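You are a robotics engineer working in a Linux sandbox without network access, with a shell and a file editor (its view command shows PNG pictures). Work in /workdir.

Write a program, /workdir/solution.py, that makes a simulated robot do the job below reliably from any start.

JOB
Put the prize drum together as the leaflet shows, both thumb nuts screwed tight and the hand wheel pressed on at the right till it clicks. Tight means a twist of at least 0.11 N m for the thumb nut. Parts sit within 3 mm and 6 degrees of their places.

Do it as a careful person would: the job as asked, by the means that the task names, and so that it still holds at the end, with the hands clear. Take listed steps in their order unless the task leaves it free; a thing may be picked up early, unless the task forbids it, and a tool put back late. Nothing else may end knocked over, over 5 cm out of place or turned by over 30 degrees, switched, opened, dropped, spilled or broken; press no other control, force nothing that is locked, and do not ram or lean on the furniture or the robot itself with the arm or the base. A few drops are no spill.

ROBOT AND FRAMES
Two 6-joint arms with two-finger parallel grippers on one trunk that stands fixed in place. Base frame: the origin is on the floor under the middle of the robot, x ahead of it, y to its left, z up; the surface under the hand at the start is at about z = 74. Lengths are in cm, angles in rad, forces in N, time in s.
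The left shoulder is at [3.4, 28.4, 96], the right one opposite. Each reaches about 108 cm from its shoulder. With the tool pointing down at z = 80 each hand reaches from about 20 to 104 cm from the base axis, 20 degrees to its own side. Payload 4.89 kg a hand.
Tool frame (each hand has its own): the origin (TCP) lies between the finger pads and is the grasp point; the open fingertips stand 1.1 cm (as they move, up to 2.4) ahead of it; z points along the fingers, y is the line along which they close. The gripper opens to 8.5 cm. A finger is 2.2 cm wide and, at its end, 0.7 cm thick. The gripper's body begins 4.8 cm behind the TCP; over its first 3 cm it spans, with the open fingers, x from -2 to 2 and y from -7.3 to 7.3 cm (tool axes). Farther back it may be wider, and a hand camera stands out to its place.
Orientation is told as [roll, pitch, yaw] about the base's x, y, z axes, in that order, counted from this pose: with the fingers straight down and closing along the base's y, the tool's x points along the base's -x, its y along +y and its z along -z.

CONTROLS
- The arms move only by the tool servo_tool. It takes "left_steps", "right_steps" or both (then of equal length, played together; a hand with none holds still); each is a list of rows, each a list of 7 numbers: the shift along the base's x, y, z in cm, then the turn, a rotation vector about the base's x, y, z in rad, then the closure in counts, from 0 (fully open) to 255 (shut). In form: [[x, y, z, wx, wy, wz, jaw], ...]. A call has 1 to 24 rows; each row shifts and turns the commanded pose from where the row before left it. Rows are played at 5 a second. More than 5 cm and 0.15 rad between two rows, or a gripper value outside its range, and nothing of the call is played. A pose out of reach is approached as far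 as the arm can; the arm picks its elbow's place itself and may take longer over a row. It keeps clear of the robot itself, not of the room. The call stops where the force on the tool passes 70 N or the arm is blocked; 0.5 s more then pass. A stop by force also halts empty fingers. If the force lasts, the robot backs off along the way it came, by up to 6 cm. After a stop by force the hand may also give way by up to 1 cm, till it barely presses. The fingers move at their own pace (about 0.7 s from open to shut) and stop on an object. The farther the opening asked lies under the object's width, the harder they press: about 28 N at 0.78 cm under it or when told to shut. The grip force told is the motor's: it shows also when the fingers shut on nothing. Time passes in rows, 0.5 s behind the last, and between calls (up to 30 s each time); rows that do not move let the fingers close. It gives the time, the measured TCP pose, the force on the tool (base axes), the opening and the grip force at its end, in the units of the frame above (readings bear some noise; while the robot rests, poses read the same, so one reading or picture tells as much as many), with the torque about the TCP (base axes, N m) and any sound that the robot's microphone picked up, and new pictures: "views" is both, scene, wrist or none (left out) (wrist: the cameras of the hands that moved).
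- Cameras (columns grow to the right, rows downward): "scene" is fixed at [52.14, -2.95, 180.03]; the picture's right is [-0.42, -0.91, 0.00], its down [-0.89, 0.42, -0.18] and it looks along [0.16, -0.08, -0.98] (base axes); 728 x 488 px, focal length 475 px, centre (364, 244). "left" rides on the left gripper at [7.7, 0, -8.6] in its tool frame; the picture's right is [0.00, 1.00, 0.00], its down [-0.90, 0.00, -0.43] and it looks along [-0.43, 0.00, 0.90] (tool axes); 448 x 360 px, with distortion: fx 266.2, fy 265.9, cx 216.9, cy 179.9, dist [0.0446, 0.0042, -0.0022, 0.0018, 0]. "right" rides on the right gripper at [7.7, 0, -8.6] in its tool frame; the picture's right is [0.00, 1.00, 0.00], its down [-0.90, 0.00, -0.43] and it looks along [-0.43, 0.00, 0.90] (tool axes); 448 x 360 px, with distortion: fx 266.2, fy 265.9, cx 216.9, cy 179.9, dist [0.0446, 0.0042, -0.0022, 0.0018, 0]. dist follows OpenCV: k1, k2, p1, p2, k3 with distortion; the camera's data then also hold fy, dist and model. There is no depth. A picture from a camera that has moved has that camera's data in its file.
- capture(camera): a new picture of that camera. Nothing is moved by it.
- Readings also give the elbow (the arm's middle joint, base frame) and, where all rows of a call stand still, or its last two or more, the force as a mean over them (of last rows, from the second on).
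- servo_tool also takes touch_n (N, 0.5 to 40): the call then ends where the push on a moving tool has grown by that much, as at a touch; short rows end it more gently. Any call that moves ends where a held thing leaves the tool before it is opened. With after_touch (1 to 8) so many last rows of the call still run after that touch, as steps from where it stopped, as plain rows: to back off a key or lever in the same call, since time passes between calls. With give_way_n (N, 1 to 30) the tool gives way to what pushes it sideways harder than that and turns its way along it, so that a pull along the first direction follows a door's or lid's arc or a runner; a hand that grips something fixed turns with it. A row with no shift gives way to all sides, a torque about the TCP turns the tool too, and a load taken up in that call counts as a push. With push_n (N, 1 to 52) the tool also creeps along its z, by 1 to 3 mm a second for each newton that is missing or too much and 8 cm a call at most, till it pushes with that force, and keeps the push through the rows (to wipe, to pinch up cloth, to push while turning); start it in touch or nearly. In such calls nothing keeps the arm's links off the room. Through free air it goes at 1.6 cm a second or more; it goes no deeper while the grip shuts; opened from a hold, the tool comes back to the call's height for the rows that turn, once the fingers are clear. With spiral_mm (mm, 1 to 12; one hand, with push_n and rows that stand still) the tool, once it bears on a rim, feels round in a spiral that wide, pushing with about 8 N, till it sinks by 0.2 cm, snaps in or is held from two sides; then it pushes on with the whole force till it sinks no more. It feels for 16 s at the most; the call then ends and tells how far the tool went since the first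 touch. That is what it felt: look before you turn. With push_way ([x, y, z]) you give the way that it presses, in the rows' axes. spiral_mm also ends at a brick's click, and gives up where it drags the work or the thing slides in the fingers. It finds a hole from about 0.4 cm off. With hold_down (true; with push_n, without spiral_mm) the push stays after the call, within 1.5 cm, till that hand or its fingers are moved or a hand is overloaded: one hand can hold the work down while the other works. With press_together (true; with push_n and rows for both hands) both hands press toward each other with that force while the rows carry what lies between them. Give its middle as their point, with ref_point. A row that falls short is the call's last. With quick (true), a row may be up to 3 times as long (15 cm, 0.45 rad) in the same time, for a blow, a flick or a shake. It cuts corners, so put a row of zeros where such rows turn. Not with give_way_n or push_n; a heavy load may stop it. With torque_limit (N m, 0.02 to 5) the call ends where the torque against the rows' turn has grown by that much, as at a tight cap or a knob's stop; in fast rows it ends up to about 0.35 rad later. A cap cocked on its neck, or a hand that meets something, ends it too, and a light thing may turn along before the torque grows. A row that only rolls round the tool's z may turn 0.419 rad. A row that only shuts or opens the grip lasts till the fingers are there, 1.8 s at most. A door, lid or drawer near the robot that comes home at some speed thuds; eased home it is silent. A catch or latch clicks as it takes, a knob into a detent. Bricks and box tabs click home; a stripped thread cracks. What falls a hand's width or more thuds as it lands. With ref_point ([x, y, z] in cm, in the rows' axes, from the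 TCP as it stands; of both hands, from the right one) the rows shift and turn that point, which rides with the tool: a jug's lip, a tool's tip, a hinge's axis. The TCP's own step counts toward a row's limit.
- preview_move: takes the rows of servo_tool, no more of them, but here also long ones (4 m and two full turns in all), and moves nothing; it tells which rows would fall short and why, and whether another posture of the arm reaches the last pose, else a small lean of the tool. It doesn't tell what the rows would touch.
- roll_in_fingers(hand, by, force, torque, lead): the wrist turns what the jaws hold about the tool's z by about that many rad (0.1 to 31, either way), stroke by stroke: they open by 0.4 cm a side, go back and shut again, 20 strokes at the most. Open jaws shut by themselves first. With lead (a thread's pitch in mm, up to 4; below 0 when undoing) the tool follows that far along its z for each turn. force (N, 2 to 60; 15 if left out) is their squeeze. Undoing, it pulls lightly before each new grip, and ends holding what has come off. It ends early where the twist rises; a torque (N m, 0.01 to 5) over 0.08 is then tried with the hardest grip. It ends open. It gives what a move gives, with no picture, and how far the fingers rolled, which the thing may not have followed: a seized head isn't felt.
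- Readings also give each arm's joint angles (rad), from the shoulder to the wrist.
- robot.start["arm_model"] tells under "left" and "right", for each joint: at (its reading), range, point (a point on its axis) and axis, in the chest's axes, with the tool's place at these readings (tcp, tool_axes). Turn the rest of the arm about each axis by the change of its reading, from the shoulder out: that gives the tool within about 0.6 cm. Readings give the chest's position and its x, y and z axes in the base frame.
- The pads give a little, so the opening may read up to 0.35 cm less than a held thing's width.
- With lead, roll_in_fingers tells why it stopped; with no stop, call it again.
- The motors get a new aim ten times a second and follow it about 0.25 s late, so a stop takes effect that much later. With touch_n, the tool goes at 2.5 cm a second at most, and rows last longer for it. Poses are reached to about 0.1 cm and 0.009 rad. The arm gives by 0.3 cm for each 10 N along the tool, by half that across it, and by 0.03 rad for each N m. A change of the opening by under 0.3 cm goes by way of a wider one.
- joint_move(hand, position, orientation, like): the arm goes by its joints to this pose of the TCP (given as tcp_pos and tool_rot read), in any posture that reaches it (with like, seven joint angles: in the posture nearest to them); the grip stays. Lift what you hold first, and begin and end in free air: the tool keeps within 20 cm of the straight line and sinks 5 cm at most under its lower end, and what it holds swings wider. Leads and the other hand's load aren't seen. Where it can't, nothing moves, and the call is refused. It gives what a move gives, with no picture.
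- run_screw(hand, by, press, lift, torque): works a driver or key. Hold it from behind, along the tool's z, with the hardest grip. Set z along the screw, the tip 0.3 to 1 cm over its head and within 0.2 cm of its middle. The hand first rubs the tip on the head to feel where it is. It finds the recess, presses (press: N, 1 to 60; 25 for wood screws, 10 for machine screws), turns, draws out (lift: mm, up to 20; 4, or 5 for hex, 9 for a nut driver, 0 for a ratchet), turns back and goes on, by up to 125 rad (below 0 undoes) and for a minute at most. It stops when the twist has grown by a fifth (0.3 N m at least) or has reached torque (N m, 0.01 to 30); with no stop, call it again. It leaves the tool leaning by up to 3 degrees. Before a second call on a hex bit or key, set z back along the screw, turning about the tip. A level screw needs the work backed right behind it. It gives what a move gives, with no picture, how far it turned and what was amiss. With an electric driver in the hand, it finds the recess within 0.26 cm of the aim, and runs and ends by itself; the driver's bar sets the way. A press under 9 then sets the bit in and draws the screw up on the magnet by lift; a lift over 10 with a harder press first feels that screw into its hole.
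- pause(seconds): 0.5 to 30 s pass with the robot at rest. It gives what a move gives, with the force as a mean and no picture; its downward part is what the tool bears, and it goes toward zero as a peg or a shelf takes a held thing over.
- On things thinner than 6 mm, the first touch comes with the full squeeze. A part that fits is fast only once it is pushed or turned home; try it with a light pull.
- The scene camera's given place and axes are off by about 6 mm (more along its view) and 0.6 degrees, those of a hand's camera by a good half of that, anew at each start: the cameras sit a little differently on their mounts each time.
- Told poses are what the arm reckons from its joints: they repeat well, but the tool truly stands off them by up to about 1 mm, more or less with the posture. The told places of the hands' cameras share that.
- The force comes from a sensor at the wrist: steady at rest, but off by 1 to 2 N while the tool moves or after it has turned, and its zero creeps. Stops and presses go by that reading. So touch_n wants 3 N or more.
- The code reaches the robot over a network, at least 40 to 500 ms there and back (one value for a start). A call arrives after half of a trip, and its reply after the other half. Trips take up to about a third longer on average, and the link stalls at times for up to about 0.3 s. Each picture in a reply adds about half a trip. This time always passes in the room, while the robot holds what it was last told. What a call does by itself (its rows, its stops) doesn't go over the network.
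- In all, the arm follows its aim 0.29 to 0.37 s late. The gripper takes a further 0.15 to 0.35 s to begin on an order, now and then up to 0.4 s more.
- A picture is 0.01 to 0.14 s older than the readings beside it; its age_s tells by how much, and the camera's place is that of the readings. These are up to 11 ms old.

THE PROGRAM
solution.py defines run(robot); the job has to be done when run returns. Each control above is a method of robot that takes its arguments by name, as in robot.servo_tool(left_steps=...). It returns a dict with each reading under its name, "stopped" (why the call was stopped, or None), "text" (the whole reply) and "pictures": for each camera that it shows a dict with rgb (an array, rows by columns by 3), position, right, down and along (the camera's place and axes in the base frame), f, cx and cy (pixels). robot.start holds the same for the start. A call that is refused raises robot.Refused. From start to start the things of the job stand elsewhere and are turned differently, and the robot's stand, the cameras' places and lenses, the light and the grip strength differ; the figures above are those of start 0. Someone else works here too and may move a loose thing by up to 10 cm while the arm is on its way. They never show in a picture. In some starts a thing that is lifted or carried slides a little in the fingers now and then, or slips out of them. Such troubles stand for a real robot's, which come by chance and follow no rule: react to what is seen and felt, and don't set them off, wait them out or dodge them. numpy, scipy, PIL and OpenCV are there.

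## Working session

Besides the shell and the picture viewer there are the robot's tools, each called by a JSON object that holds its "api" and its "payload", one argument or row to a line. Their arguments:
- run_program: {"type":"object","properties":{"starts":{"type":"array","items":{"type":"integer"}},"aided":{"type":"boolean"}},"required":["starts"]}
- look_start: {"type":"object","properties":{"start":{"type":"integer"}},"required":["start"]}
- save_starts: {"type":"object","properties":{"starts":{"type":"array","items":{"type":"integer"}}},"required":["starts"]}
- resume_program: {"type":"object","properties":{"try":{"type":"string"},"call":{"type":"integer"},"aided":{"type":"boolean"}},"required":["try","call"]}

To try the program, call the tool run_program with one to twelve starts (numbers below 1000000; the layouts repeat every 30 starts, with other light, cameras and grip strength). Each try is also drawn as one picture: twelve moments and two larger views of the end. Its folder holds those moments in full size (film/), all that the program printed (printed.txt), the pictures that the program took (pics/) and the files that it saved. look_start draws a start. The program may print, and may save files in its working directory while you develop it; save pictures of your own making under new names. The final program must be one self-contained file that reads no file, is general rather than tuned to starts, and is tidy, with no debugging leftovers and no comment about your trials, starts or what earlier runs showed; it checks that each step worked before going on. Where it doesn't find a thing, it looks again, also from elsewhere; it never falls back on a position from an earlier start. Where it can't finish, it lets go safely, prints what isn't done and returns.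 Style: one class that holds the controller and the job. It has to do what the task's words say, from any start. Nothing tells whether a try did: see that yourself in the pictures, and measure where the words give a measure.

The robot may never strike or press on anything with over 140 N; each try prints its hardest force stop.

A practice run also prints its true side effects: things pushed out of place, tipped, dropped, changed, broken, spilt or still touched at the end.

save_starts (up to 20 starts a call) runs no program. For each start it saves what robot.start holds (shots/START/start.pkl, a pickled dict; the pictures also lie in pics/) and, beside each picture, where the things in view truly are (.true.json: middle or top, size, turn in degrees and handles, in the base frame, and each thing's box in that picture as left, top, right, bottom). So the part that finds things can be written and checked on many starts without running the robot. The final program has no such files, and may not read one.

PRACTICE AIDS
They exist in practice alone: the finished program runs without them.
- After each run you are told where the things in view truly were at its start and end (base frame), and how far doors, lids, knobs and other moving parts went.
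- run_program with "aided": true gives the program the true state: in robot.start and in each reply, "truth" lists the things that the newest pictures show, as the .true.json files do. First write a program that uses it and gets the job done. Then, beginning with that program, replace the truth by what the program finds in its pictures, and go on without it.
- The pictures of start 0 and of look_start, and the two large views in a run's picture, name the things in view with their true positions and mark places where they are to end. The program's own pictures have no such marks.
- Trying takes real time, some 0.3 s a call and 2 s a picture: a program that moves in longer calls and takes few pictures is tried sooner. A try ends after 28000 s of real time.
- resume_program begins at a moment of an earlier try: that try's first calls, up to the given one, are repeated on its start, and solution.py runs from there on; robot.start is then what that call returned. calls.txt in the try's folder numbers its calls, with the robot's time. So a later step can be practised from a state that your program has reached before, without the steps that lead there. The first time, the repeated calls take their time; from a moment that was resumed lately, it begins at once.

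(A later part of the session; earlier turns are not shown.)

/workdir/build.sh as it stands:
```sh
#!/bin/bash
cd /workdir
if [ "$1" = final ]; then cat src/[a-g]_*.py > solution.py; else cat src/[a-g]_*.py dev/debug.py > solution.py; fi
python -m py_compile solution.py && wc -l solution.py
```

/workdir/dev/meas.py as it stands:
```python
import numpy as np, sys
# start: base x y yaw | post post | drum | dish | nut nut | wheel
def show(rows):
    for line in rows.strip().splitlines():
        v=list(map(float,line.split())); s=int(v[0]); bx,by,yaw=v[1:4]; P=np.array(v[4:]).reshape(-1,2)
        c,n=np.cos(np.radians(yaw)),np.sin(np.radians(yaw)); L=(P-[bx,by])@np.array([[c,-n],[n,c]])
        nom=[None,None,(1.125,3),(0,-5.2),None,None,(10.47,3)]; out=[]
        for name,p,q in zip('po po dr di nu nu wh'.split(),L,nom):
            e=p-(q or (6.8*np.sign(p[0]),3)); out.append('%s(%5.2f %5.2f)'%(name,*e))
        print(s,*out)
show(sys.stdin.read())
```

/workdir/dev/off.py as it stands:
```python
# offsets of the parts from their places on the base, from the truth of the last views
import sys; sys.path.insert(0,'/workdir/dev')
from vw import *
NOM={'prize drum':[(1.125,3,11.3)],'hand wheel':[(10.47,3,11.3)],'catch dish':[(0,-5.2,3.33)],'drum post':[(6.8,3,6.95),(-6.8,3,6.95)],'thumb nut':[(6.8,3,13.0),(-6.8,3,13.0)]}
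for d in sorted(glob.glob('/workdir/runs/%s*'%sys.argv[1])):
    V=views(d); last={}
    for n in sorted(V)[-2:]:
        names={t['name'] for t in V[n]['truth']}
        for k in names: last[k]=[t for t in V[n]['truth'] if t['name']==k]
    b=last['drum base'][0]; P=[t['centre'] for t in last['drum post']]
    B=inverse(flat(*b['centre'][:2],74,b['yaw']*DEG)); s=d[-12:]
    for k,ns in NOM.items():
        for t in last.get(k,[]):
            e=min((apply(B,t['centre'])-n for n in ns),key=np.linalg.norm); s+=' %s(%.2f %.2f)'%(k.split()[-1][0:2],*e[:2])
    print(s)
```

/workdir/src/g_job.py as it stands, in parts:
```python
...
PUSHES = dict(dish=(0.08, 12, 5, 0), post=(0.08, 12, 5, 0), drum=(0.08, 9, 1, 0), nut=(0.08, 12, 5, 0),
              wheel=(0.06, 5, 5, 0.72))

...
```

{"api": "run_program", "payload": {
  "starts": [198,201,202,203,204,205,206,207,208,209,210],
  "aided": true
}}

```text
start 198: the program ran to its end; ended at 835 s after 345 calls; force stops 0; side effects: none; picture: runs/036_start198/film.png
truly, at the start (base frame, cm): drum base middle [75.4, -23.0, 75.4], turned -176.0 degrees; drum post middle [70.5, 8.1, 80.9], turned -2.0 degrees; drum post middle [79.5, 7.7, 80.9], turned -2.0 degrees; prize drum middle [78.3, -51.1, 79.6], turned 147.0 degrees; catch dish middle [60.9, -6.4, 75.1], turned 42.0 degrees; thumb nut middle [80.1, -4.7, 74.9], turned -23.0 degrees; thumb nut middle [64.3, 7.5, 75.7], turned 161.0 degrees; hand wheel middle [63.8, -54.4, 76.2], turned -5.0 degrees; drum post tray middle [73.2, 13.5, 75.2], turned -92.0 degrees; drum wheel tray middle [73.8, -50.9, 74.7], turned -86.0 degrees
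truly, at the end (base frame, cm): drum base middle [75.4, -23.0, 75.4], turned -176.0 degrees; drum post middle [68.9, -26.5, 80.9], turned 4.0 degrees; drum post middle [82.5, -25.5, 81.0], turned 4.0 degrees; prize drum middle [74.5, -26.1, 85.3], turned -86.0 degrees; catch dish middle [75.1, -17.8, 77.3], turned 46.0 degrees; thumb nut middle [68.9, -26.5, 87.0], turned 61.0 degrees; thumb nut middle [82.6, -25.5, 87.0], turned 171.0 degrees; hand wheel middle [65.1, -26.7, 85.3], turned -86.0 degrees
Setback with the hand wheel pressed on: the wheel has slipped in the fingers.
The prize drum is put together.

start 201: the program ran to its end; ended at 860 s after 309 calls; force stops 0; side effects: none; picture: runs/036_start201/film.png
truly, at the start (base frame, cm): drum base middle [61.0, -15.8, 75.4], turned 118.0 degrees; drum post middle [65.0, 13.7, 80.9], turned 1.0 degrees; drum post middle [74.0, 13.9, 80.9], turned 1.0 degrees; prize drum middle [69.5, -44.1, 79.6], turned 154.0 degrees; catch dish middle [58.8, 3.5, 75.1], turned 154.0 degrees; thumb nut middle [64.9, 17.7, 75.7], turned -180.0 degrees; thumb nut middle [56.6, 14.9, 75.7], turned -58.0 degrees; hand wheel middle [49.4, -36.9, 75.4], turned -171.0 degrees; drum post tray middle [67.4, 19.2, 75.2], turned -89.0 degrees; drum wheel tray middle [65.0, -43.5, 74.7], turned -90.0 degrees
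truly, at the end (base frame, cm): drum base middle [61.0, -15.8, 75.4], turned 118.0 degrees; drum post middle [55.2, -11.2, 80.9], turned 118.0 degrees; drum post middle [61.7, -23.3, 81.0], turned -62.0 degrees; prize drum middle [57.9, -16.2, 85.3], turned 28.0 degrees; catch dish middle [65.6, -13.3, 77.3], turned 152.0 degrees; thumb nut middle [61.7, -23.4, 87.0], turned -175.0 degrees; thumb nut middle [55.2, -11.2, 87.0], turned -81.0 degrees; hand wheel middle [53.5, -7.9, 85.3], turned -151.0 degrees
The prize drum is put together.

start 202: the program ran to its end; ended at 769 s after 289 calls; force stops 0; side effects: none; picture: runs/036_start202/film.png
truly, at the start (base frame, cm): drum base middle [55.6, -6.3, 75.4], turned -16.0 degrees; drum post middle [60.4, 17.7, 80.9], turned 22.0 degrees; drum post middle [68.8, 21.1, 80.9], turned 22.0 degrees; prize drum middle [65.2, -36.3, 79.6], turned 144.0 degrees; catch dish middle [52.8, 25.0, 75.9], turned 8.0 degrees; thumb nut middle [67.5, 32.8, 75.7], turned -12.0 degrees; thumb nut middle [58.9, 29.1, 75.7], turned 118.0 degrees; hand wheel middle [52.5, -43.0, 76.2], turned -32.0 degrees; drum post tray middle [60.7, 23.7, 75.2], turned -68.0 degrees; prize drum leaflet middle [94.7, -6.0, 87.3], turned -97.0 degrees; drum wheel tray middle [60.7, -36.0, 74.7], turned -86.0 degrees
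truly, at the end (base frame, cm): drum base middle [55.6, -6.3, 75.4], turned -16.0 degrees; drum post middle [63.0, -5.4, 80.9], turned -16.0 degrees; drum post middle [50.0, -1.5, 80.9], turned -16.0 degrees; prize drum middle [57.5, -3.8, 85.3], turned 74.0 degrees; catch dish middle [54.2, -11.4, 77.3], turned 6.0 degrees; thumb nut middle [50.0, -1.5, 87.0], turned -7.0 degrees; thumb nut middle [63.0, -5.4, 87.0], turned 120.0 degrees; hand wheel middle [66.5, -6.4, 85.3], turned -106.0 degrees; drum wheel tray middle [60.7, -36.0, 74.7], turned -86.0 degrees
The prize drum is put together.

start 203: the program ran to its end; ended at 840 s after 309 calls; force stops 0; side effects: none; picture: runs/036_start203/film.png
truly, at the start (base frame, cm): drum base middle [82.1, -17.9, 75.4], turned -84.0 degrees; drum post middle [72.1, 5.4, 80.9], turned 9.0 degrees; drum post middle [81.0, 6.9, 80.9], turned 9.0 degrees; prize drum middle [79.2, -45.7, 79.6], turned 168.0 degrees; catch dish middle [65.5, -11.1, 75.1], turned 131.0 degrees; thumb nut middle [88.4, 15.3, 74.9], turned -127.0 degrees; thumb nut middle [70.1, 19.8, 75.7], turned -52.0 degrees; hand wheel middle [61.0, -50.9, 75.4], turned -117.0 degrees; drum post tray middle [73.7, 11.2, 75.2], turned -81.0 degrees; drum wheel tray middle [74.7, -46.2, 74.7], turned -76.0 degrees
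truly, at the end (base frame, cm): drum base middle [82.1, -17.9, 75.4], turned -84.0 degrees; drum post middle [85.7, -24.3, 80.9], turned -84.0 degrees; drum post middle [84.4, -10.8, 81.0], turned 96.0 degrees; prize drum middle [85.2, -18.7, 85.3], turned 6.0 degrees; catch dish middle [76.9, -18.4, 77.3], turned 135.0 degrees; thumb nut middle [84.4, -10.8, 87.0], turned -63.0 degrees; thumb nut middle [85.7, -24.3, 87.0], turned -12.0 degrees; hand wheel middle [86.1, -28.0, 85.3], turned -174.0 degrees
The prize drum is put together.

start 204: the program ran to its end; ended at 776 s after 320 calls; force stops 0; side effects: none; picture: runs/036_start204/film.png
truly, at the start (base frame, cm): drum base middle [77.6, -10.9, 75.4], turned 152.0 degrees; drum post middle [64.7, 21.0, 80.9], turned -8.0 degrees; drum post middle [73.6, 19.7, 80.9], turned -8.0 degrees; prize drum middle [77.3, -40.9, 79.6], turned 152.0 degrees; catch dish middle [58.6, -14.1, 75.1], turned 49.0 degrees; thumb nut middle [86.4, 27.6, 74.9], turned 173.0 degrees; thumb nut middle [68.7, 34.1, 75.7], turned -75.0 degrees; hand wheel middle [59.6, -22.2, 75.4], turned -123.0 degrees; drum post tray middle [68.0, 26.1, 75.2], turned -98.0 degrees; drum wheel tray middle [72.8, -40.1, 74.7], turned -92.0 degrees
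truly, at the end (base frame, cm): drum base middle [77.6, -10.9, 75.4], turned 152.0 degrees; drum post middle [70.1, -10.4, 80.9], turned -28.0 degrees; drum post middle [82.3, -16.8, 81.0], turned -28.0 degrees; prize drum middle [75.1, -13.1, 85.3], turned -117.0 degrees; catch dish middle [80.0, -6.3, 77.3], turned 52.0 degrees; thumb nut middle [82.4, -16.8, 87.0], turned 159.0 degrees; thumb nut middle [70.1, -10.4, 87.0], turned -74.0 degrees; hand wheel middle [66.8, -8.8, 85.3], turned -117.0 degrees
The prize drum is put together.

start 205: the program ran to its end; ended at 776 s after 297 calls; force stops 0; side effects: none; picture: runs/036_start205/film.png
truly, at the start (base frame, cm): drum base middle [71.7, -10.6, 75.4], turned 89.0 degrees; drum post middle [69.5, 11.7, 80.9], turned 2.0 degrees; drum post middle [78.5, 11.9, 80.9], turned 2.0 degrees; prize drum middle [75.2, -47.4, 79.6], turned 148.0 degrees; catch dish middle [55.9, -5.5, 75.1], turned 119.0 degrees; thumb nut middle [70.9, 20.0, 75.7], turned 18.0 degrees; thumb nut middle [63.7, 8.9, 75.7], turned -166.0 degrees; hand wheel middle [57.0, -19.0, 75.4], turned -92.0 degrees; drum wheel tray middle [70.8, -46.4, 74.7], turned -95.0 degrees; drum post tray middle [71.9, 17.2, 75.2], turned -88.0 degrees
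truly, at the end (base frame, cm): drum base middle [71.7, -10.6, 75.4], turned 89.0 degrees; drum post middle [68.8, -3.7, 81.0], turned 89.0 degrees; drum post middle [68.6, -17.4, 81.0], turned -91.0 degrees; prize drum middle [68.8, -9.4, 85.3], turned -1.0 degrees; catch dish middle [76.9, -10.7, 77.3], turned 118.0 degrees; thumb nut middle [68.6, -17.5, 87.0], turned 79.0 degrees; thumb nut middle [68.8, -3.7, 87.0], turned -133.0 degrees; hand wheel middle [68.9, 0.0, 85.3], turned -1.0 degrees
The prize drum is put together.

start 206: the program ran to its end; ended at 925 s after 349 calls; force stops 0; side effects: none; picture: runs/036_start206/film.png
truly, at the start (base frame, cm): drum base middle [73.7, -17.4, 75.4], turned -85.0 degrees; drum post middle [62.7, 13.9, 80.9], turned 7.0 degrees; drum post middle [71.6, 15.0, 80.9], turned 7.0 degrees; prize drum middle [68.7, -45.1, 79.6], turned 144.0 degrees; catch dish middle [58.3, -2.9, 75.1], turned 43.0 degrees; thumb nut middle [66.2, 28.2, 75.7], turned -146.0 degrees; thumb nut middle [52.4, 27.1, 75.7], turned 86.0 degrees; hand wheel middle [54.8, -39.5, 76.2], turned -178.0 degrees; drum wheel tray middle [64.4, -43.9, 74.7], turned -97.0 degrees; drum post tray middle [64.5, 19.7, 75.2], turned -83.0 degrees; prize drum leaflet middle [98.5, -13.5, 87.3], turned -95.0 degrees
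truly, at the end (base frame, cm): drum base middle [73.7, -17.4, 75.4], turned -85.0 degrees; drum post middle [77.3, -23.9, 80.9], turned -85.0 degrees; drum post middle [76.0, -10.3, 81.0], turned -85.0 degrees; prize drum middle [76.7, -18.4, 85.3], turned 6.0 degrees; catch dish middle [68.5, -18.0, 77.3], turned 48.0 degrees; thumb nut middle [77.3, -23.9, 87.0], turned -103.0 degrees; thumb nut middle [76.0, -10.2, 87.0], turned 77.0 degrees; hand wheel middle [77.6, -27.7, 85.3], turned -175.0 degrees; drum wheel tray middle [64.4, -43.9, 74.7], turned -97.0 degrees
truly, parts that move: fan dial turns from 0 (shut) to 70 (open) degrees: 0 at the start, 0 to 0 on the way, 0 at the end; fan rotor turns from 0 (shut) to 360 (open) degrees: -0 at the start, -0 to -0 on the way, -0 at the end
Setback with the left post in its socket: the post has slipped in the fingers.
The prize drum is put together.

start 207: the program ran to its end; ended at 816 s after 299 calls; force stops 0; side effects: none; picture: runs/036_start207/film.png
truly, at the start (base frame, cm): drum base middle [63.4, -11.5, 75.4], turned -152.0 degrees; drum post middle [60.4, 12.0, 80.9], turned -4.0 degrees; drum post middle [69.4, 11.4, 80.9], turned -4.0 degrees; prize drum middle [69.0, -47.5, 79.6], turned 144.0 degrees; catch dish middle [54.0, 26.0, 75.9], turned -104.0 degrees; thumb nut middle [78.7, 12.1, 74.9], turned 55.0 degrees; thumb nut middle [67.6, 27.3, 75.7], turned -135.0 degrees; hand wheel middle [50.7, -39.4, 75.4], turned 18.0 degrees; drum post tray middle [63.3, 17.3, 75.2], turned -94.0 degrees
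truly, at the end (base frame, cm): drum base middle [63.4, -11.5, 75.4], turned -152.0 degrees; drum post middle [58.8, -17.4, 80.9], turned 28.0 degrees; drum post middle [70.9, -11.0, 81.0], turned 28.0 degrees; prize drum middle [63.7, -14.7, 85.3], turned -62.0 degrees; catch dish middle [61.0, -6.9, 77.3], turned -105.0 degrees; thumb nut middle [58.8, -17.4, 87.0], turned 53.0 degrees; thumb nut middle [70.9, -11.0, 87.0], turned -44.0 degrees; hand wheel middle [55.4, -19.1, 85.3], turned 118.0 degrees
The prize drum is put together.

start 208: the program ran to its end; ended at 765 s after 305 calls; force stops 0; side effects: none; picture: runs/036_start208/film.png
truly, at the start (base frame, cm): drum base middle [59.6, -1.6, 75.4], turned -25.0 degrees; drum post middle [56.5, 20.7, 80.9], turned 2.0 degrees; drum post middle [65.5, 20.9, 80.9], turned 2.0 degrees; prize drum middle [67.2, -32.2, 79.6], turned 153.0 degrees; catch dish middle [50.7, 35.7, 75.9], turned 10.0 degrees; thumb nut middle [69.9, 24.5, 75.7], turned -53.0 degrees; thumb nut middle [64.1, 33.9, 75.7], turned -114.0 degrees; hand wheel middle [45.7, -30.5, 75.4], turned -15.0 degrees; drum post tray middle [58.9, 26.2, 75.2], turned -88.0 degrees; prize drum leaflet middle [90.7, -1.1, 87.3], turned -97.0 degrees; drum wheel tray middle [62.7, -31.5, 74.7], turned -91.0 degrees
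truly, at the end (base frame, cm): drum base middle [59.6, -1.6, 75.4], turned -25.0 degrees; drum post middle [67.1, -1.8, 80.9], turned -25.0 degrees; drum post middle [54.7, 4.0, 81.0], turned -25.0 degrees; prize drum middle [62.0, 0.6, 85.3], turned 65.0 degrees; catch dish middle [57.5, -6.4, 77.3], turned 16.0 degrees; thumb nut middle [54.6, 4.0, 87.0], turned -61.0 degrees; thumb nut middle [67.1, -1.8, 87.0], turned -122.0 degrees; hand wheel middle [70.5, -3.3, 85.3], turned 65.0 degrees; drum post tray middle [58.9, 26.2, 75.2], turned -88.0 degrees; drum wheel tray middle [62.7, -31.5, 74.7], turned -91.0 degrees
The prize drum is put together.

start 209: the program ran to its end; ended at 831 s after 327 calls; force stops 0; side effects: none; picture: runs/036_start209/film.png
truly, at the start (base frame, cm): drum base middle [66.3, -10.9, 75.4], turned -5.0 degrees; drum post middle [60.2, 13.6, 80.9], turned -9.0 degrees; drum post middle [69.0, 12.1, 80.9], turned -9.0 degrees; prize drum middle [70.1, -43.6, 79.6], turned 174.0 degrees; catch dish middle [62.6, 28.4, 75.9], turned -105.0 degrees; thumb nut middle [73.0, 25.3, 75.7], turned -6.0 degrees; thumb nut middle [58.8, 20.9, 75.7], turned -164.0 degrees; hand wheel middle [56.2, -39.0, 76.2], turned 75.0 degrees; drum post tray middle [63.5, 18.6, 75.2], turned -99.0 degrees; drum wheel tray middle [65.6, -44.1, 74.7], turned -76.0 degrees
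truly, at the end (base frame, cm): drum base middle [66.3, -10.9, 75.4], turned -5.0 degrees; drum post middle [59.7, -7.3, 81.0], turned -5.0 degrees; drum post middle [73.3, -8.4, 80.9], turned -5.0 degrees; prize drum middle [67.6, -8.0, 85.3], turned 85.0 degrees; catch dish middle [65.9, -16.1, 77.3], turned -110.0 degrees; thumb nut middle [59.7, -7.3, 87.0], turned -9.0 degrees; thumb nut middle [73.3, -8.4, 87.0], turned 124.0 degrees; hand wheel middle [77.0, -8.8, 85.3], turned 85.0 degrees
The prize drum is put together.

start 210: the program ran to its end; ended at 850 s after 319 calls; force stops 0; side effects: none; picture: runs/036_start210/film.png
truly, at the start (base frame, cm): drum base middle [72.6, -17.1, 75.4], turned -54.0 degrees; drum post middle [70.9, 6.9, 80.9], turned -4.0 degrees; drum post middle [79.9, 6.4, 80.9], turned -4.0 degrees; prize drum middle [81.4, -48.2, 79.6], turned 152.0 degrees; catch dish middle [69.6, 22.0, 75.9], turned 26.0 degrees; thumb nut middle [84.8, 21.4, 75.7], turned -3.0 degrees; thumb nut middle [78.4, 10.7, 75.7], turned -26.0 degrees; hand wheel middle [61.1, -52.3, 75.6], turned 105.0 degrees; drum post tray middle [73.7, 12.3, 75.2], turned -94.0 degrees; drum wheel tray middle [76.9, -47.5, 74.7], turned -92.0 degrees
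truly, at the end (base frame, cm): drum base middle [72.6, -17.1, 75.4], turned -54.0 degrees; drum post middle [79.0, -20.8, 80.9], turned -54.0 degrees; drum post middle [70.9, -9.8, 81.0], turned -54.0 degrees; prize drum middle [75.7, -16.3, 85.3], turned 37.0 degrees; catch dish middle [68.4, -20.2, 77.3], turned 32.0 degrees; thumb nut middle [70.9, -9.7, 87.0], turned -67.0 degrees; thumb nut middle [79.0, -20.9, 87.0], turned -12.0 degrees; hand wheel middle [81.2, -23.9, 85.3], turned -144.0 degrees
The prize drum is put together.
```

```bash
cd /workdir && python dev/off.py 036_ 2>&1 | tail -12; grep -H 'push .* \(None\|False\)\|pop\|crack\|thud' runs/036*/log.txt | cut -c6-150 | head; for s in 201 203 204 205 209; do grep -B3 'push wheel' runs/036_start$s/log.txt | grep -v refind | cut -c1-130; done; grep -h 'rose to' runs/036*/log.txt | cut -c1-230 | head -3;  grep -c 'rose to' runs/036*/log.txt | cut -c15-
```

```text
036_start198 dr(-0.01 0.03) wh(0.06 -0.03) di(-0.06 -0.01) po(-0.07 0.04) po(-0.11 -0.01) nu(-0.07 0.04) nu(-0.21 -0.00)
036_start201 dr(-0.02 -0.08) wh(0.03 -0.09) di(0.05 -0.04) po(-0.02 -0.04) po(-0.15 -0.10) nu(-0.24 -0.05) nu(-0.02 -0.04)
036_start202 dr(0.01 -0.07) wh(0.04 -0.09) di(0.06 -0.09) po(0.07 -0.10) po(0.09 0.07) nu(0.09 0.07) nu(0.07 -0.10)
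036_start203 dr(-0.01 -0.00) wh(-0.01 -0.08) di(-0.05 -0.02) po(-0.06 -0.09) po(-0.02 0.03) nu(-0.02 0.03) nu(-0.06 -0.09)
036_start204 dr(0.05 0.12) wh(0.05 0.22) di(0.04 0.01) po(0.06 0.08) po(-0.12 0.00) nu(-0.21 -0.04) nu(0.06 0.08)
036_start205 dr(0.02 -0.08) wh(0.08 -0.02) di(-0.01 -0.00) po(0.05 0.02) po(-0.05 -0.02) nu(-0.15 -0.02) nu(0.05 0.02)
036_start206 dr(0.13 -0.10) wh(0.13 -0.01) di(0.14 -0.03) po(-0.01 0.02) po(-0.07 -0.09) nu(-0.01 0.02) nu(-0.17 -0.08)
036_start207 dr(0.11 -0.03) wh(0.16 -0.05) di(-0.04 0.01) po(0.03 0.05) po(-0.06 0.08) nu(0.03 0.05) nu(-0.06 0.08)
036_start208 dr(0.12 0.01) wh(0.13 0.07) di(0.13 -0.04) po(0.08 -0.01) po(-0.01 0.00) nu(-0.10 -0.04) nu(0.08 -0.01)
036_start209 dr(-0.08 0.00) wh(0.01 0.02) di(0.05 -0.02) po(-0.09 0.01) po(-0.04 0.10) nu(-0.09 0.01) nu(-0.04 0.10)
036_start210 dr(0.05 -0.02) wh(0.09 -0.04) di(0.04 -0.02) po(-0.04 0.00) po(-0.11 -0.08) nu(-0.19 -0.03) nu(0.04 -0.06)
    c290 r 5 (52.63 -6.14 85.98) F(-0.9 -0.7 -0.2) w 4.13 
    c291 r 3.2960245635506906 (53.17 -7.12 86.00) F(-0.8 2.0 -0.8) w 4.13 heard: snap; stopped in row 24 (right hand): touch
  push wheel True (52.76 -6.61 85.89)z(0.33 -0.63 -0.71)y118 err (0.09 0.15 0.15)
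    c291 r 5 (86.43 -29.67 86.11) F(-0.4 -1.1 -0.3) w 4.15 
    c292 r 5.0 (86.39 -28.63 86.14) F(-0.2 -2.0 -0.6) w 4.15 heard: snap; stopped in row 24 (right hand): touch
  push wheel True (86.24 -29.25 86.12)z(-0.08 0.70 -0.71)y96 err (0.23 -0.11 0.02)
    c303 r 5 (65.39 -8.08 86.04) F(-0.3 -0.1 -0.4) w 4.16 
    c304 r 5.0 (66.15 -8.54 86.10) F(-1.7 1.9 0.0) w 4.16 heard: snap; stopped in row 21 (right hand): touch
  push wheel True (65.88 -8.20 86.03)z(0.63 -0.32 -0.71)y152 err (-0.35 0.06 0.08)
    c278 l 5 (68.96 1.96 85.99) F(-0.2 2.9 1.9) w 4.16 
    c279 l 3.0 (68.94 0.95 85.99) F(0.1 1.4 0.0) w 4.16 stopped in row 19 (left hand): touch
    c281 l 5 (68.88 0.68 86.05) F(0.2 2.6 0.3) w 4.16 heard: snap; stopped in row 11 (left hand): touch
  push wheel True (68.87 1.34 85.95)z(-0.01 -0.71 -0.71)y89 err (0.06 0.09 0.05)
    c310 r 5 (78.43 -9.20 86.14) F(0.5 -0.1 -0.4) w 4.12 
    c311 r 5.0 (77.27 -9.28 86.17) F(3.3 0.4 -0.9) w 4.12 heard: snap; stopped in row 24 (right hand): touch
  push wheel True (77.96 -9.12 86.12)z(-0.23 0.28 -0.93)y179 err (0.06 -0.23 0.05)
    c199 r  (68.92 -26.47 88.97) F(0.2 0.0 1.4) w 4.04 fingers rolled: 6.65; strokes: 5; stopped: the twist at the wrist rose to the torque asked for
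    c248 r  (82.28 -25.48 88.80) F(0.4 0.5 -1.0) w 4.08 fingers rolled: 6.754; strokes: 5; stopped: the twist at the wrist rose to the torque asked for
    c203 l  (55.18 -11.09 89.03) F(-5.4 0.5 -0.7) w 4.03 fingers rolled: 6.615; strokes: 5; stopped: the twist at the wrist rose to the torque asked for
198/log.txt:2
201/log.txt:2
202/log.txt:2
203/log.txt:2
204/log.txt:2
205/log.txt:2
206/log.txt:2
207/log.txt:2
208/log.txt:2
209/log.txt:2
210/log.txt:2
```

```bash
cd /workdir && sed -i 's/wheel=(0.06, 5, 5, 0.72))/wheel=(0.06, 5, 5, 0.68))/' src/g_job.py && ./build.sh final && awk 'length>120' solution.py; grep -n 'open(\|pickle\|truth\|debug\|TODO' solution.py; cp solution.py dev/final_v2.py; diff dev/final_v1.py solution.py
```

```text
1631 solution.py
967a968,970
>     def force(self, hand):
>         return np.array(self.readings[hand + "_contact_force"])
> 
971c974
<         return -self.readings[hand + "_contact_force"][2]
---
>         return -self.force(hand)[2]
978c981,984
<         """Plays shifts and turns of a hand and tells why they were stopped, if they were."""
---
>         """Plays shifts and turns of a hand and tells why they were stopped, if they were.
> 
>         The push that ends them at a touch is summed over all the calls that they take.
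>         """
980,981c986,992
<         for first in range(0, len(rows), 24):
<             stopped = self.call("servo_tool", **{hand + "_steps": rows[first:first + 24]}, **options)
---
>         limit, start = options.get("touch_n"), self.force(hand)
>         for batch in (rows[first:first + 24] for first in range(0, len(rows), 24)):
>             stopped = self.call("servo_tool", **{hand + "_steps": batch}, **options)
>             if limit and not stopped:
>                 grown = (start - self.force(hand)) @ unit(np.array(batch[-1][:3]))
>                 options["touch_n"] = float(np.clip(limit - grown, 3, limit))
>                 stopped = "touch" if grown > limit else None
1481c1492
<         home = home or (kind == "nut" and touched and self.is_caught(hand))
---
>         home = home or (kind == "nut" and self.is_caught(hand))
```

{"api": "run_program", "payload": {
  "starts": [223,224,225,226,227,228,229,230,231,232,233,234]
}}

```text
start 223: the program ran to its end; ended at 803 s after 306 calls; force stops 0; side effects: none; picture: runs/037_start223/film.png
truly, at the start (base frame, cm): drum base middle [65.5, -12.7, 75.4], turned 102.0 degrees; drum post middle [64.7, 10.6, 80.9], turned -5.0 degrees; drum post middle [73.7, 9.7, 80.9], turned -5.0 degrees; prize drum middle [69.6, -46.4, 79.6], turned 156.0 degrees; catch dish middle [60.6, 25.2, 75.9], turned -157.0 degrees; thumb nut middle [77.0, 22.3, 75.7], turned 131.0 degrees; thumb nut middle [69.5, 24.8, 75.7], turned -77.0 degrees; hand wheel middle [51.1, -49.0, 75.4], turned -44.0 degrees; drum post tray middle [67.8, 15.8, 75.2], turned -95.0 degrees
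truly, at the end (base frame, cm): drum base middle [65.5, -12.7, 75.4], turned 102.0 degrees; drum post middle [63.9, -19.9, 80.9], turned 102.0 degrees; drum post middle [61.2, -6.6, 80.9], turned -78.0 degrees; prize drum middle [62.3, -12.1, 85.3], turned 12.0 degrees; catch dish middle [70.6, -11.6, 77.3], turned -162.0 degrees; thumb nut middle [61.2, -6.6, 87.0], turned 89.0 degrees; thumb nut middle [63.9, -19.9, 87.0], turned -77.0 degrees; hand wheel middle [60.4, -3.0, 85.3], turned -168.0 degrees
The prize drum is put together.

start 224: the program ran to its end; ended at 887 s after 302 calls; force stops 0; side effects: none; picture: runs/037_start224/film.png
truly, at the start (base frame, cm): drum base middle [67.0, -11.0, 75.4], turned -82.0 degrees; drum post middle [65.9, 13.8, 80.9], turned -2.0 degrees; drum post middle [74.8, 13.4, 80.9], turned -2.0 degrees; prize drum middle [73.2, -44.9, 79.6], turned 156.0 degrees; catch dish middle [84.1, 18.9, 75.1], turned 11.0 degrees; thumb nut middle [74.0, 18.4, 75.7], turned 136.0 degrees; thumb nut middle [62.4, 29.9, 75.7], turned 17.0 degrees; hand wheel middle [78.9, -27.8, 75.4], turned -1.0 degrees; drum wheel tray middle [68.6, -44.5, 74.7], turned -88.0 degrees; drum post tray middle [68.6, 19.2, 75.2], turned -92.0 degrees; prize drum leaflet middle [105.1, -15.9, 87.3], turned -91.0 degrees
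truly, at the end (base frame, cm): drum base middle [67.0, -11.0, 75.4], turned -82.0 degrees; drum post middle [70.9, -17.4, 80.9], turned -82.0 degrees; drum post middle [69.0, -3.8, 81.0], turned 98.0 degrees; prize drum middle [70.1, -11.7, 85.3], turned 8.0 degrees; catch dish middle [61.9, -11.8, 77.3], turned 4.0 degrees; thumb nut middle [70.9, -17.4, 87.0], turned 136.0 degrees; thumb nut middle [69.0, -3.7, 87.0], turned -122.0 degrees; hand wheel middle [71.4, -20.9, 85.3], turned -172.0 degrees
The prize drum is put together.

start 225: the program ran to its end; ended at 860 s after 356 calls; force stops 0; side effects: none; picture: runs/037_start225/film.png
truly, at the start (base frame, cm): drum base middle [72.9, -11.8, 75.4], turned 67.0 degrees; drum post middle [61.1, 11.0, 80.9], turned 8.0 degrees; drum post middle [70.0, 12.2, 80.9], turned 8.0 degrees; prize drum middle [71.0, -46.7, 79.6], turned 147.0 degrees; catch dish middle [81.1, 25.5, 75.1], turned 22.0 degrees; thumb nut middle [69.1, 17.0, 75.7], turned -81.0 degrees; thumb nut middle [63.0, 16.1, 75.7], turned 108.0 degrees; hand wheel middle [59.7, -50.8, 76.2], turned -144.0 degrees; drum post tray middle [62.8, 16.8, 75.2], turned -82.0 degrees
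truly, at the end (base frame, cm): drum base middle [72.9, -11.8, 75.4], turned 67.0 degrees; drum post middle [67.5, -16.9, 81.0], turned -113.0 degrees; drum post middle [72.9, -4.3, 80.9], turned 67.0 degrees; prize drum middle [70.5, -9.8, 85.3], turned 157.0 degrees; catch dish middle [77.7, -13.8, 77.3], turned 27.0 degrees; thumb nut middle [72.9, -4.3, 87.0], turned -90.0 degrees; thumb nut middle [67.4, -17.0, 87.0], turned 122.0 degrees; hand wheel middle [74.2, -1.2, 85.3], turned -24.0 degrees
Setback with the left thumb nut screwed tight: the fingers missed the nut.
The prize drum is put together.

start 226: the program ran to its end; ended at 1048 s after 362 calls; force stops 0; side effects: none; picture: runs/037_start226/film.png
truly, at the start (base frame, cm): drum base middle [74.8, -5.1, 75.4], turned 17.0 degrees; drum post middle [69.2, 19.0, 80.9], turned 0.0 degrees; drum post middle [78.2, 18.9, 80.9], turned 0.0 degrees; prize drum middle [78.2, -41.2, 79.6], turned 153.0 degrees; catch dish middle [63.5, 30.5, 75.9], turned 72.0 degrees; thumb nut middle [82.0, 26.3, 75.7], turned -50.0 degrees; thumb nut middle [77.5, 13.9, 75.7], turned -96.0 degrees; hand wheel middle [80.7, -22.6, 75.4], turned -31.0 degrees; drum post tray middle [71.8, 24.5, 75.2], turned -90.0 degrees
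truly, at the end (base frame, cm): drum base middle [74.8, -5.1, 75.4], turned 17.0 degrees; drum post middle [67.5, -4.1, 80.9], turned 17.0 degrees; drum post middle [80.5, -0.2, 80.9], turned 17.0 degrees; prize drum middle [75.0, -1.9, 85.3], turned -73.0 degrees; catch dish middle [76.4, -10.1, 77.3], turned 72.0 degrees; thumb nut middle [80.5, -0.2, 87.0], turned -48.0 degrees; thumb nut middle [67.5, -4.1, 87.0], turned -16.0 degrees; hand wheel middle [83.9, 0.8, 85.3], turned -73.0 degrees
Setback with the hand wheel pressed on: the fingers met something on their way to the wheel.
The prize drum is put together.

start 227: the program ran to its end; ended at 1023 s after 406 calls; force stops 0; side effects: none; picture: runs/037_start227/film.png
truly, at the start (base frame, cm): drum base middle [77.7, -5.6, 75.4], turned -25.0 degrees; drum post middle [67.8, 17.9, 80.9], turned -1.0 degrees; drum post middle [76.8, 17.7, 80.9], turned -1.0 degrees; prize drum middle [73.2, -39.1, 79.6], turned 149.0 degrees; catch dish middle [58.4, 0.1, 75.1], turned -25.0 degrees; thumb nut middle [86.5, 24.7, 74.9], turned 162.0 degrees; thumb nut middle [72.4, 32.2, 75.7], turned 54.0 degrees; hand wheel middle [67.2, -24.1, 75.4], turned 179.0 degrees; drum post tray middle [70.4, 23.4, 75.2], turned -91.0 degrees; drum wheel tray middle [68.8, -38.0, 74.7], turned -96.0 degrees
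truly, at the end (base frame, cm): drum base middle [77.7, -5.6, 75.4], turned -25.0 degrees; drum post middle [85.1, -5.7, 80.9], turned -25.0 degrees; drum post middle [72.8, 0.0, 80.9], turned -25.0 degrees; prize drum middle [79.9, -3.3, 85.3], turned -115.0 degrees; catch dish middle [75.5, -10.4, 77.3], turned -20.0 degrees; thumb nut middle [72.8, 0.0, 87.0], turned 169.0 degrees; thumb nut middle [85.1, -5.7, 87.0], turned 64.0 degrees; hand wheel middle [88.4, -7.2, 85.3], turned -115.0 degrees
Setback with the right thumb nut screwed tight: the fingers missed the nut.
The prize drum is put together.

start 228: the program ran to its end; ended at 748 s after 296 calls; force stops 0; side effects: none; picture: runs/037_start228/film.png
truly, at the start (base frame, cm): drum base middle [75.4, -23.0, 75.4], turned -176.0 degrees; drum post middle [70.5, 8.1, 80.9], turned -2.0 degrees; drum post middle [79.5, 7.7, 80.9], turned -2.0 degrees; prize drum middle [78.3, -51.1, 79.6], turned 147.0 degrees; catch dish middle [60.9, -6.4, 75.1], turned 42.0 degrees; thumb nut middle [80.1, -4.7, 74.9], turned -23.0 degrees; thumb nut middle [64.3, 7.5, 75.7], turned 161.0 degrees; hand wheel middle [63.8, -54.4, 76.2], turned -5.0 degrees; drum post tray middle [73.2, 13.5, 75.2], turned -92.0 degrees; drum wheel tray middle [73.8, -50.9, 74.7], turned -86.0 degrees
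truly, at the end (base frame, cm): drum base middle [75.4, -23.0, 75.4], turned -176.0 degrees; drum post middle [68.9, -26.5, 80.9], turned 4.0 degrees; drum post middle [82.5, -25.5, 81.0], turned 4.0 degrees; prize drum middle [74.5, -26.1, 85.3], turned 94.0 degrees; catch dish middle [75.1, -17.7, 77.3], turned 55.0 degrees; thumb nut middle [68.8, -26.5, 87.0], turned 61.0 degrees; thumb nut middle [82.6, -25.4, 87.0], turned 169.0 degrees; hand wheel middle [65.2, -26.8, 85.3], turned -87.0 degrees
The prize drum is put together.

start 229: the program ran to its end; ended at 842 s after 339 calls; force stops 0; side effects: none; picture: runs/037_start229/film.png
truly, at the start (base frame, cm): drum base middle [82.9, -5.4, 75.4], turned -104.0 degrees; drum post middle [69.7, 25.7, 80.9], turned -4.0 degrees; drum post middle [78.7, 25.0, 80.9], turned -4.0 degrees; prize drum middle [79.8, -35.7, 79.6], turned 153.0 degrees; catch dish middle [63.2, -9.4, 75.1], turned 74.0 degrees; thumb nut middle [93.8, 12.9, 74.9], turned -177.0 degrees; thumb nut middle [80.9, 40.4, 75.7], turned -112.0 degrees; hand wheel middle [65.3, -39.4, 76.2], turned 138.0 degrees; drum post tray middle [72.7, 31.0, 75.2], turned -94.0 degrees; drum wheel tray middle [75.2, -35.9, 74.7], turned -81.0 degrees
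truly, at the end (base frame, cm): drum base middle [78.9, -4.4, 75.4], turned -104.0 degrees; drum post middle [83.4, 1.6, 81.0], turned -104.0 degrees; drum post middle [80.2, -11.7, 80.9], turned -104.0 degrees; prize drum middle [81.6, -6.1, 85.3], turned -13.0 degrees; catch dish middle [73.8, -3.1, 77.3], turned 74.0 degrees; thumb nut middle [83.5, 1.7, 87.0], turned 131.0 degrees; thumb nut middle [80.2, -11.7, 87.0], turned 102.0 degrees; hand wheel middle [79.4, -15.2, 85.3], turned 166.0 degrees
The prize drum is put together.

start 230: the program ran to its end; ended at 878 s after 356 calls; force stops 0; side effects: none; picture: runs/037_start230/film.png
truly, at the start (base frame, cm): drum base middle [70.6, -9.3, 75.4], turned 21.0 degrees; drum post middle [61.7, 12.9, 80.9], turned -3.0 degrees; drum post middle [70.7, 12.5, 80.9], turned -3.0 degrees; prize drum middle [70.8, -45.1, 79.6], turned 140.0 degrees; catch dish middle [54.0, 9.4, 75.9], turned -57.0 degrees; thumb nut middle [74.0, 21.2, 75.7], turned 151.0 degrees; thumb nut middle [61.8, 25.8, 75.7], turned -171.0 degrees; hand wheel middle [57.3, -34.5, 76.2], turned -48.0 degrees; drum post tray middle [64.4, 18.3, 75.2], turned -93.0 degrees; prize drum leaflet middle [96.4, -11.0, 87.3], turned -95.0 degrees; drum wheel tray middle [66.7, -43.3, 74.7], turned -106.0 degrees
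truly, at the end (base frame, cm): drum base middle [70.6, -9.3, 75.4], turned 21.0 degrees; drum post middle [63.1, -8.9, 81.0], turned 21.0 degrees; drum post middle [75.9, -4.1, 80.9], turned 21.0 degrees; prize drum middle [70.5, -6.1, 85.3], turned -69.0 degrees; catch dish middle [72.4, -14.2, 77.3], turned -52.0 degrees; thumb nut middle [75.9, -4.1, 87.0], turned -167.0 degrees; thumb nut middle [63.0, -8.9, 87.0], turned -85.0 degrees; hand wheel middle [79.3, -2.7, 85.3], turned -69.0 degrees
Setback with the right thumb nut screwed tight: the fingers missed the nut.
The prize drum is put together.

start 231: the program ran to its end; ended at 763 s after 310 calls; force stops 0; side effects: none; picture: runs/037_start231/film.png
truly, at the start (base frame, cm): drum base middle [61.0, -15.8, 75.4], turned 118.0 degrees; drum post middle [65.0, 13.7, 80.9], turned 1.0 degrees; drum post middle [74.0, 13.9, 80.9], turned 1.0 degrees; prize drum middle [69.5, -44.1, 79.6], turned 154.0 degrees; catch dish middle [58.8, 3.5, 75.1], turned 154.0 degrees; thumb nut middle [64.9, 17.7, 75.7], turned -180.0 degrees; thumb nut middle [56.6, 14.9, 75.7], turned -58.0 degrees; hand wheel middle [49.4, -36.9, 75.4], turned -171.0 degrees; drum wheel tray middle [65.0, -43.5, 74.7], turned -90.0 degrees; drum post tray middle [67.4, 19.2, 75.2], turned -89.0 degrees
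truly, at the end (base frame, cm): drum base middle [61.0, -15.8, 75.4], turned 118.0 degrees; drum post middle [55.2, -11.2, 80.9], turned 118.0 degrees; drum post middle [61.7, -23.3, 81.0], turned -62.0 degrees; prize drum middle [58.0, -16.4, 85.3], turned -152.0 degrees; catch dish middle [65.6, -13.3, 77.3], turned 152.0 degrees; thumb nut middle [61.7, -23.4, 87.0], turned -176.0 degrees; thumb nut middle [55.2, -11.2, 87.0], turned -82.0 degrees; hand wheel middle [53.6, -8.1, 85.3], turned -152.0 degrees
The prize drum is put together.

start 232: the program ran to its end; ended at 804 s after 314 calls; force stops 0; side effects: none; picture: runs/037_start232/film.png
truly, at the start (base frame, cm): drum base middle [55.6, -6.3, 75.4], turned -16.0 degrees; drum post middle [60.4, 17.7, 80.9], turned 22.0 degrees; drum post middle [68.8, 21.1, 80.9], turned 22.0 degrees; prize drum middle [65.2, -36.3, 79.6], turned 144.0 degrees; catch dish middle [52.8, 25.0, 75.9], turned 8.0 degrees; thumb nut middle [67.5, 32.8, 75.7], turned -12.0 degrees; thumb nut middle [58.9, 29.1, 75.7], turned 118.0 degrees; hand wheel middle [52.5, -43.0, 76.2], turned -32.0 degrees; drum wheel tray middle [60.7, -36.0, 74.7], turned -86.0 degrees; drum post tray middle [60.7, 23.7, 75.2], turned -68.0 degrees; prize drum leaflet middle [94.7, -6.0, 87.3], turned -97.0 degrees
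truly, at the end (base frame, cm): drum base middle [55.6, -6.4, 75.4], turned -16.0 degrees; drum post middle [63.0, -5.4, 80.9], turned -16.0 degrees; drum post middle [50.0, -1.6, 81.0], turned -16.0 degrees; prize drum middle [57.6, -3.8, 85.3], turned 74.0 degrees; catch dish middle [54.1, -11.4, 77.3], turned 7.0 degrees; thumb nut middle [50.1, -1.6, 87.0], turned -7.0 degrees; thumb nut middle [63.0, -5.4, 87.0], turned 119.0 degrees; hand wheel middle [66.6, -6.4, 85.3], turned -106.0 degrees; drum wheel tray middle [60.7, -36.0, 74.7], turned -86.0 degrees
The prize drum is put together.

start 233: the program ran to its end; ended at 834 s after 345 calls; force stops 0; side effects: none; picture: runs/037_start233/film.png
truly, at the start (base frame, cm): drum base middle [82.1, -17.9, 75.4], turned -84.0 degrees; drum post middle [72.1, 5.4, 80.9], turned 9.0 degrees; drum post middle [81.0, 6.9, 80.9], turned 9.0 degrees; prize drum middle [79.2, -45.7, 79.6], turned 168.0 degrees; catch dish middle [65.5, -11.1, 75.1], turned 131.0 degrees; thumb nut middle [88.4, 15.3, 74.9], turned -127.0 degrees; thumb nut middle [70.1, 19.8, 75.7], turned -52.0 degrees; hand wheel middle [61.0, -50.9, 75.4], turned -117.0 degrees; drum post tray middle [73.7, 11.2, 75.2], turned -81.0 degrees
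truly, at the end (base frame, cm): drum base middle [82.1, -17.9, 75.4], turned -84.0 degrees; drum post middle [85.7, -24.3, 80.9], turned -84.0 degrees; drum post middle [84.4, -10.7, 81.0], turned 96.0 degrees; prize drum middle [85.2, -18.8, 85.3], turned 6.0 degrees; catch dish middle [76.9, -18.4, 77.3], turned 135.0 degrees; thumb nut middle [84.4, -10.6, 87.0], turned -163.0 degrees; thumb nut middle [85.7, -24.3, 87.0], turned -20.0 degrees; hand wheel middle [86.1, -28.1, 85.3], turned 6.0 degrees
The prize drum is put together.

start 234: the program ran to its end; ended at 812 s after 316 calls; force stops 0; side effects: none; picture: runs/037_start234/film.png
truly, at the start (base frame, cm): drum base middle [77.6, -10.9, 75.4], turned 152.0 degrees; drum post middle [64.7, 21.0, 80.9], turned -8.0 degrees; drum post middle [73.6, 19.7, 80.9], turned -8.0 degrees; prize drum middle [77.3, -40.9, 79.6], turned 152.0 degrees; catch dish middle [58.6, -14.1, 75.1], turned 49.0 degrees; thumb nut middle [86.4, 27.6, 74.9], turned 173.0 degrees; thumb nut middle [68.7, 34.1, 75.7], turned -75.0 degrees; hand wheel middle [59.6, -22.2, 75.4], turned -123.0 degrees; drum wheel tray middle [72.8, -40.1, 74.7], turned -92.0 degrees; drum post tray middle [68.0, 26.1, 75.2], turned -98.0 degrees; prize drum leaflet middle [104.5, -8.5, 87.3], turned -93.0 degrees
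truly, at the end (base frame, cm): drum base middle [77.6, -10.9, 75.4], turned 152.0 degrees; drum post middle [70.1, -10.4, 81.0], turned -27.0 degrees; drum post middle [82.3, -16.8, 81.0], turned -28.0 degrees; prize drum middle [75.3, -13.1, 85.3], turned 62.0 degrees; catch dish middle [80.0, -6.3, 77.3], turned 52.0 degrees; thumb nut middle [82.4, -16.8, 87.0], turned 155.0 degrees; thumb nut middle [70.1, -10.4, 87.0], turned -73.0 degrees; hand wheel middle [67.0, -8.8, 85.3], turned -118.0 degrees
The prize drum is put together.
```

```bash
cd /workdir && cmp solution.py dev/final_v2.py && cmp solution.py runs/037_start223/solution.py && python dev/meas.py <<'EOF'
223 65.5 -12.7 102 63.9 -19.9 61.2 -6.6 62.3 -12.1 70.6 -11.6 61.2 -6.6 63.9 -19.9 60.4 -3.0
224 67.0 -11.0 -82 70.9 -17.4 69.0 -3.8 70.1 -11.7 61.9 -11.8 70.9 -17.4 69.0 -3.7 71.4 -20.9
225 72.9 -11.8 67 67.5 -16.9 72.9 -4.3 70.5 -9.8 77.7 -13.8 72.9 -4.3 67.4 -17.0 74.2 -1.2
226 74.8 -5.1 17 67.5 -4.1 80.5 -0.2 75.0 -1.9 76.4 -10.1 80.5 -0.2 67.5 -4.1 83.9 0.8
227 77.7 -5.6 -25 85.1 -5.7 72.8 0.0 79.9 -3.3 75.5 -10.4 72.8 0.0 85.1 -5.7 88.4 -7.2
228 75.4 -23.0 -176 68.9 -26.5 82.5 -25.5 74.5 -26.1 75.1 -17.7 68.8 -26.5 82.6 -25.4 65.2 -26.8
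229 78.9 -4.4 -104 83.4 1.6 80.2 -11.7 81.6 -6.1 73.8 -3.1 83.5 1.7 80.2 -11.7 79.4 -15.2
230 70.6 -9.3 21 63.1 -8.9 75.9 -4.1 70.5 -6.1 72.4 -14.2 75.9 -4.1 63.0 -8.9 79.3 -2.7
231 61.0 -15.8 118 55.2 -11.2 61.7 -23.3 58.0 -16.4 65.6 -13.3 61.7 -23.4 55.2 -11.2 53.6 -8.1
232 55.6 -6.4 -16 63.0 -5.4 50.0 -1.6 57.6 -3.8 54.1 -11.4 50.1 -1.6 63.0 -5.4 66.6 -6.4
233 82.1 -17.9 -84 85.7 -24.3 84.4 -10.7 85.2 -18.8 76.9 -18.4 84.4 -10.6 85.7 -24.3 86.1 -28.1
234 77.6 -10.9 152 70.1 -10.4 82.3 -16.8 75.3 -13.1 80.0 -6.3 82.4 -16.8 70.1 -10.4 67.0 -8.8
EOF
for d in runs/037_*; do echo -n "$(grep -c roll_in $d/calls.txt) "; done; echo; grep -n capture runs/037_start226/calls.txt; ls runs/037_start226/pics | tail -24 | tr '\n' ' '
```

```text
223 po( 0.09  0.06) po( 0.06 -0.06) dr( 0.13  0.01) di( 0.02 -0.02) nu( 0.06 -0.06) nu( 0.09  0.06) wh( 0.08 -0.03)
224 po( 0.08 -0.03) po(-0.05 -0.02) dr(-0.00 -0.03) di( 0.08  0.04) nu( 0.08 -0.03) nu(-0.15 -0.00) wh(-0.05 -0.02)
225 po(-0.00 -0.02) po( 0.10 -0.07) dr(-0.22 -0.01) di( 0.03  0.00) nu( 0.10 -0.07) nu(-0.14  0.03) wh(-0.20 -0.05)
226 po( 0.11  0.09) po( 0.08  0.02) dr( 0.00  0.00) di( 0.07 -0.05) nu( 0.08  0.02) nu( 0.11  0.09) wh(-0.04 -0.02)
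227 po(-0.05  0.04) po(-0.01  0.00) dr(-0.10  0.01) di( 0.03 -0.08) nu(-0.01  0.00) nu(-0.05  0.04) wh(-0.10  0.07)
228 po(-0.07  0.04) po(-0.11 -0.01) dr(-0.01  0.03) di(-0.07 -0.11) nu( 0.03  0.03) nu(-0.22 -0.10) wh(-0.03  0.08)
229 po(-0.11 -0.09) po(-0.03  0.03) dr(-0.13  0.03) di(-0.03 -0.06) nu(-0.23 -0.01) nu(-0.03  0.03) wh(-0.11  0.10)
230 po(-0.06  0.06) po( 0.01 -0.04) dr(-0.07  0.02) di(-0.08 -0.02) nu( 0.01 -0.04) nu(-0.15  0.10) wh( 0.02  0.04)
231 po(-0.02 -0.04) po(-0.15 -0.10) dr(-0.25 -0.07) di( 0.05 -0.04) nu(-0.24 -0.05) nu(-0.02 -0.04) wh(-0.20 -0.08)
232 po( 0.04  0.00) po( 0.09  0.07) dr( 0.08  0.05) di(-0.06 -0.02) nu( 0.19  0.10) nu( 0.04  0.00) wh( 0.10  0.03)
233 po(-0.06 -0.09) po(-0.12  0.04) dr( 0.09 -0.01) di(-0.05 -0.02) nu(-0.22  0.05) nu(-0.06 -0.09) wh( 0.09 -0.09)
234 po( 0.06  0.08) po(-0.12  0.00) dr(-0.13  0.02) di( 0.04  0.01) nu(-0.21 -0.04) nu( 0.06  0.08) wh(-0.12  0.12)
4 4 4 4 4 4 4 4 4 4 4 4 
9:9 15.8 s capture
301:301 898.4 s capture
291_right.json 291_right.png 309_right.json 309_right.png 325_left.json 325_left.png 339_scene.json 339_scene.png 344_right.json 344_right.png 349_right.json 349_right.png 360_left.json 360_left.png 365_left.json 365_left.png 369_left.json 369_left.png 380_left.json 380_left.png 394_left.json 394_left.png 399_left.json 399_left.png 
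```

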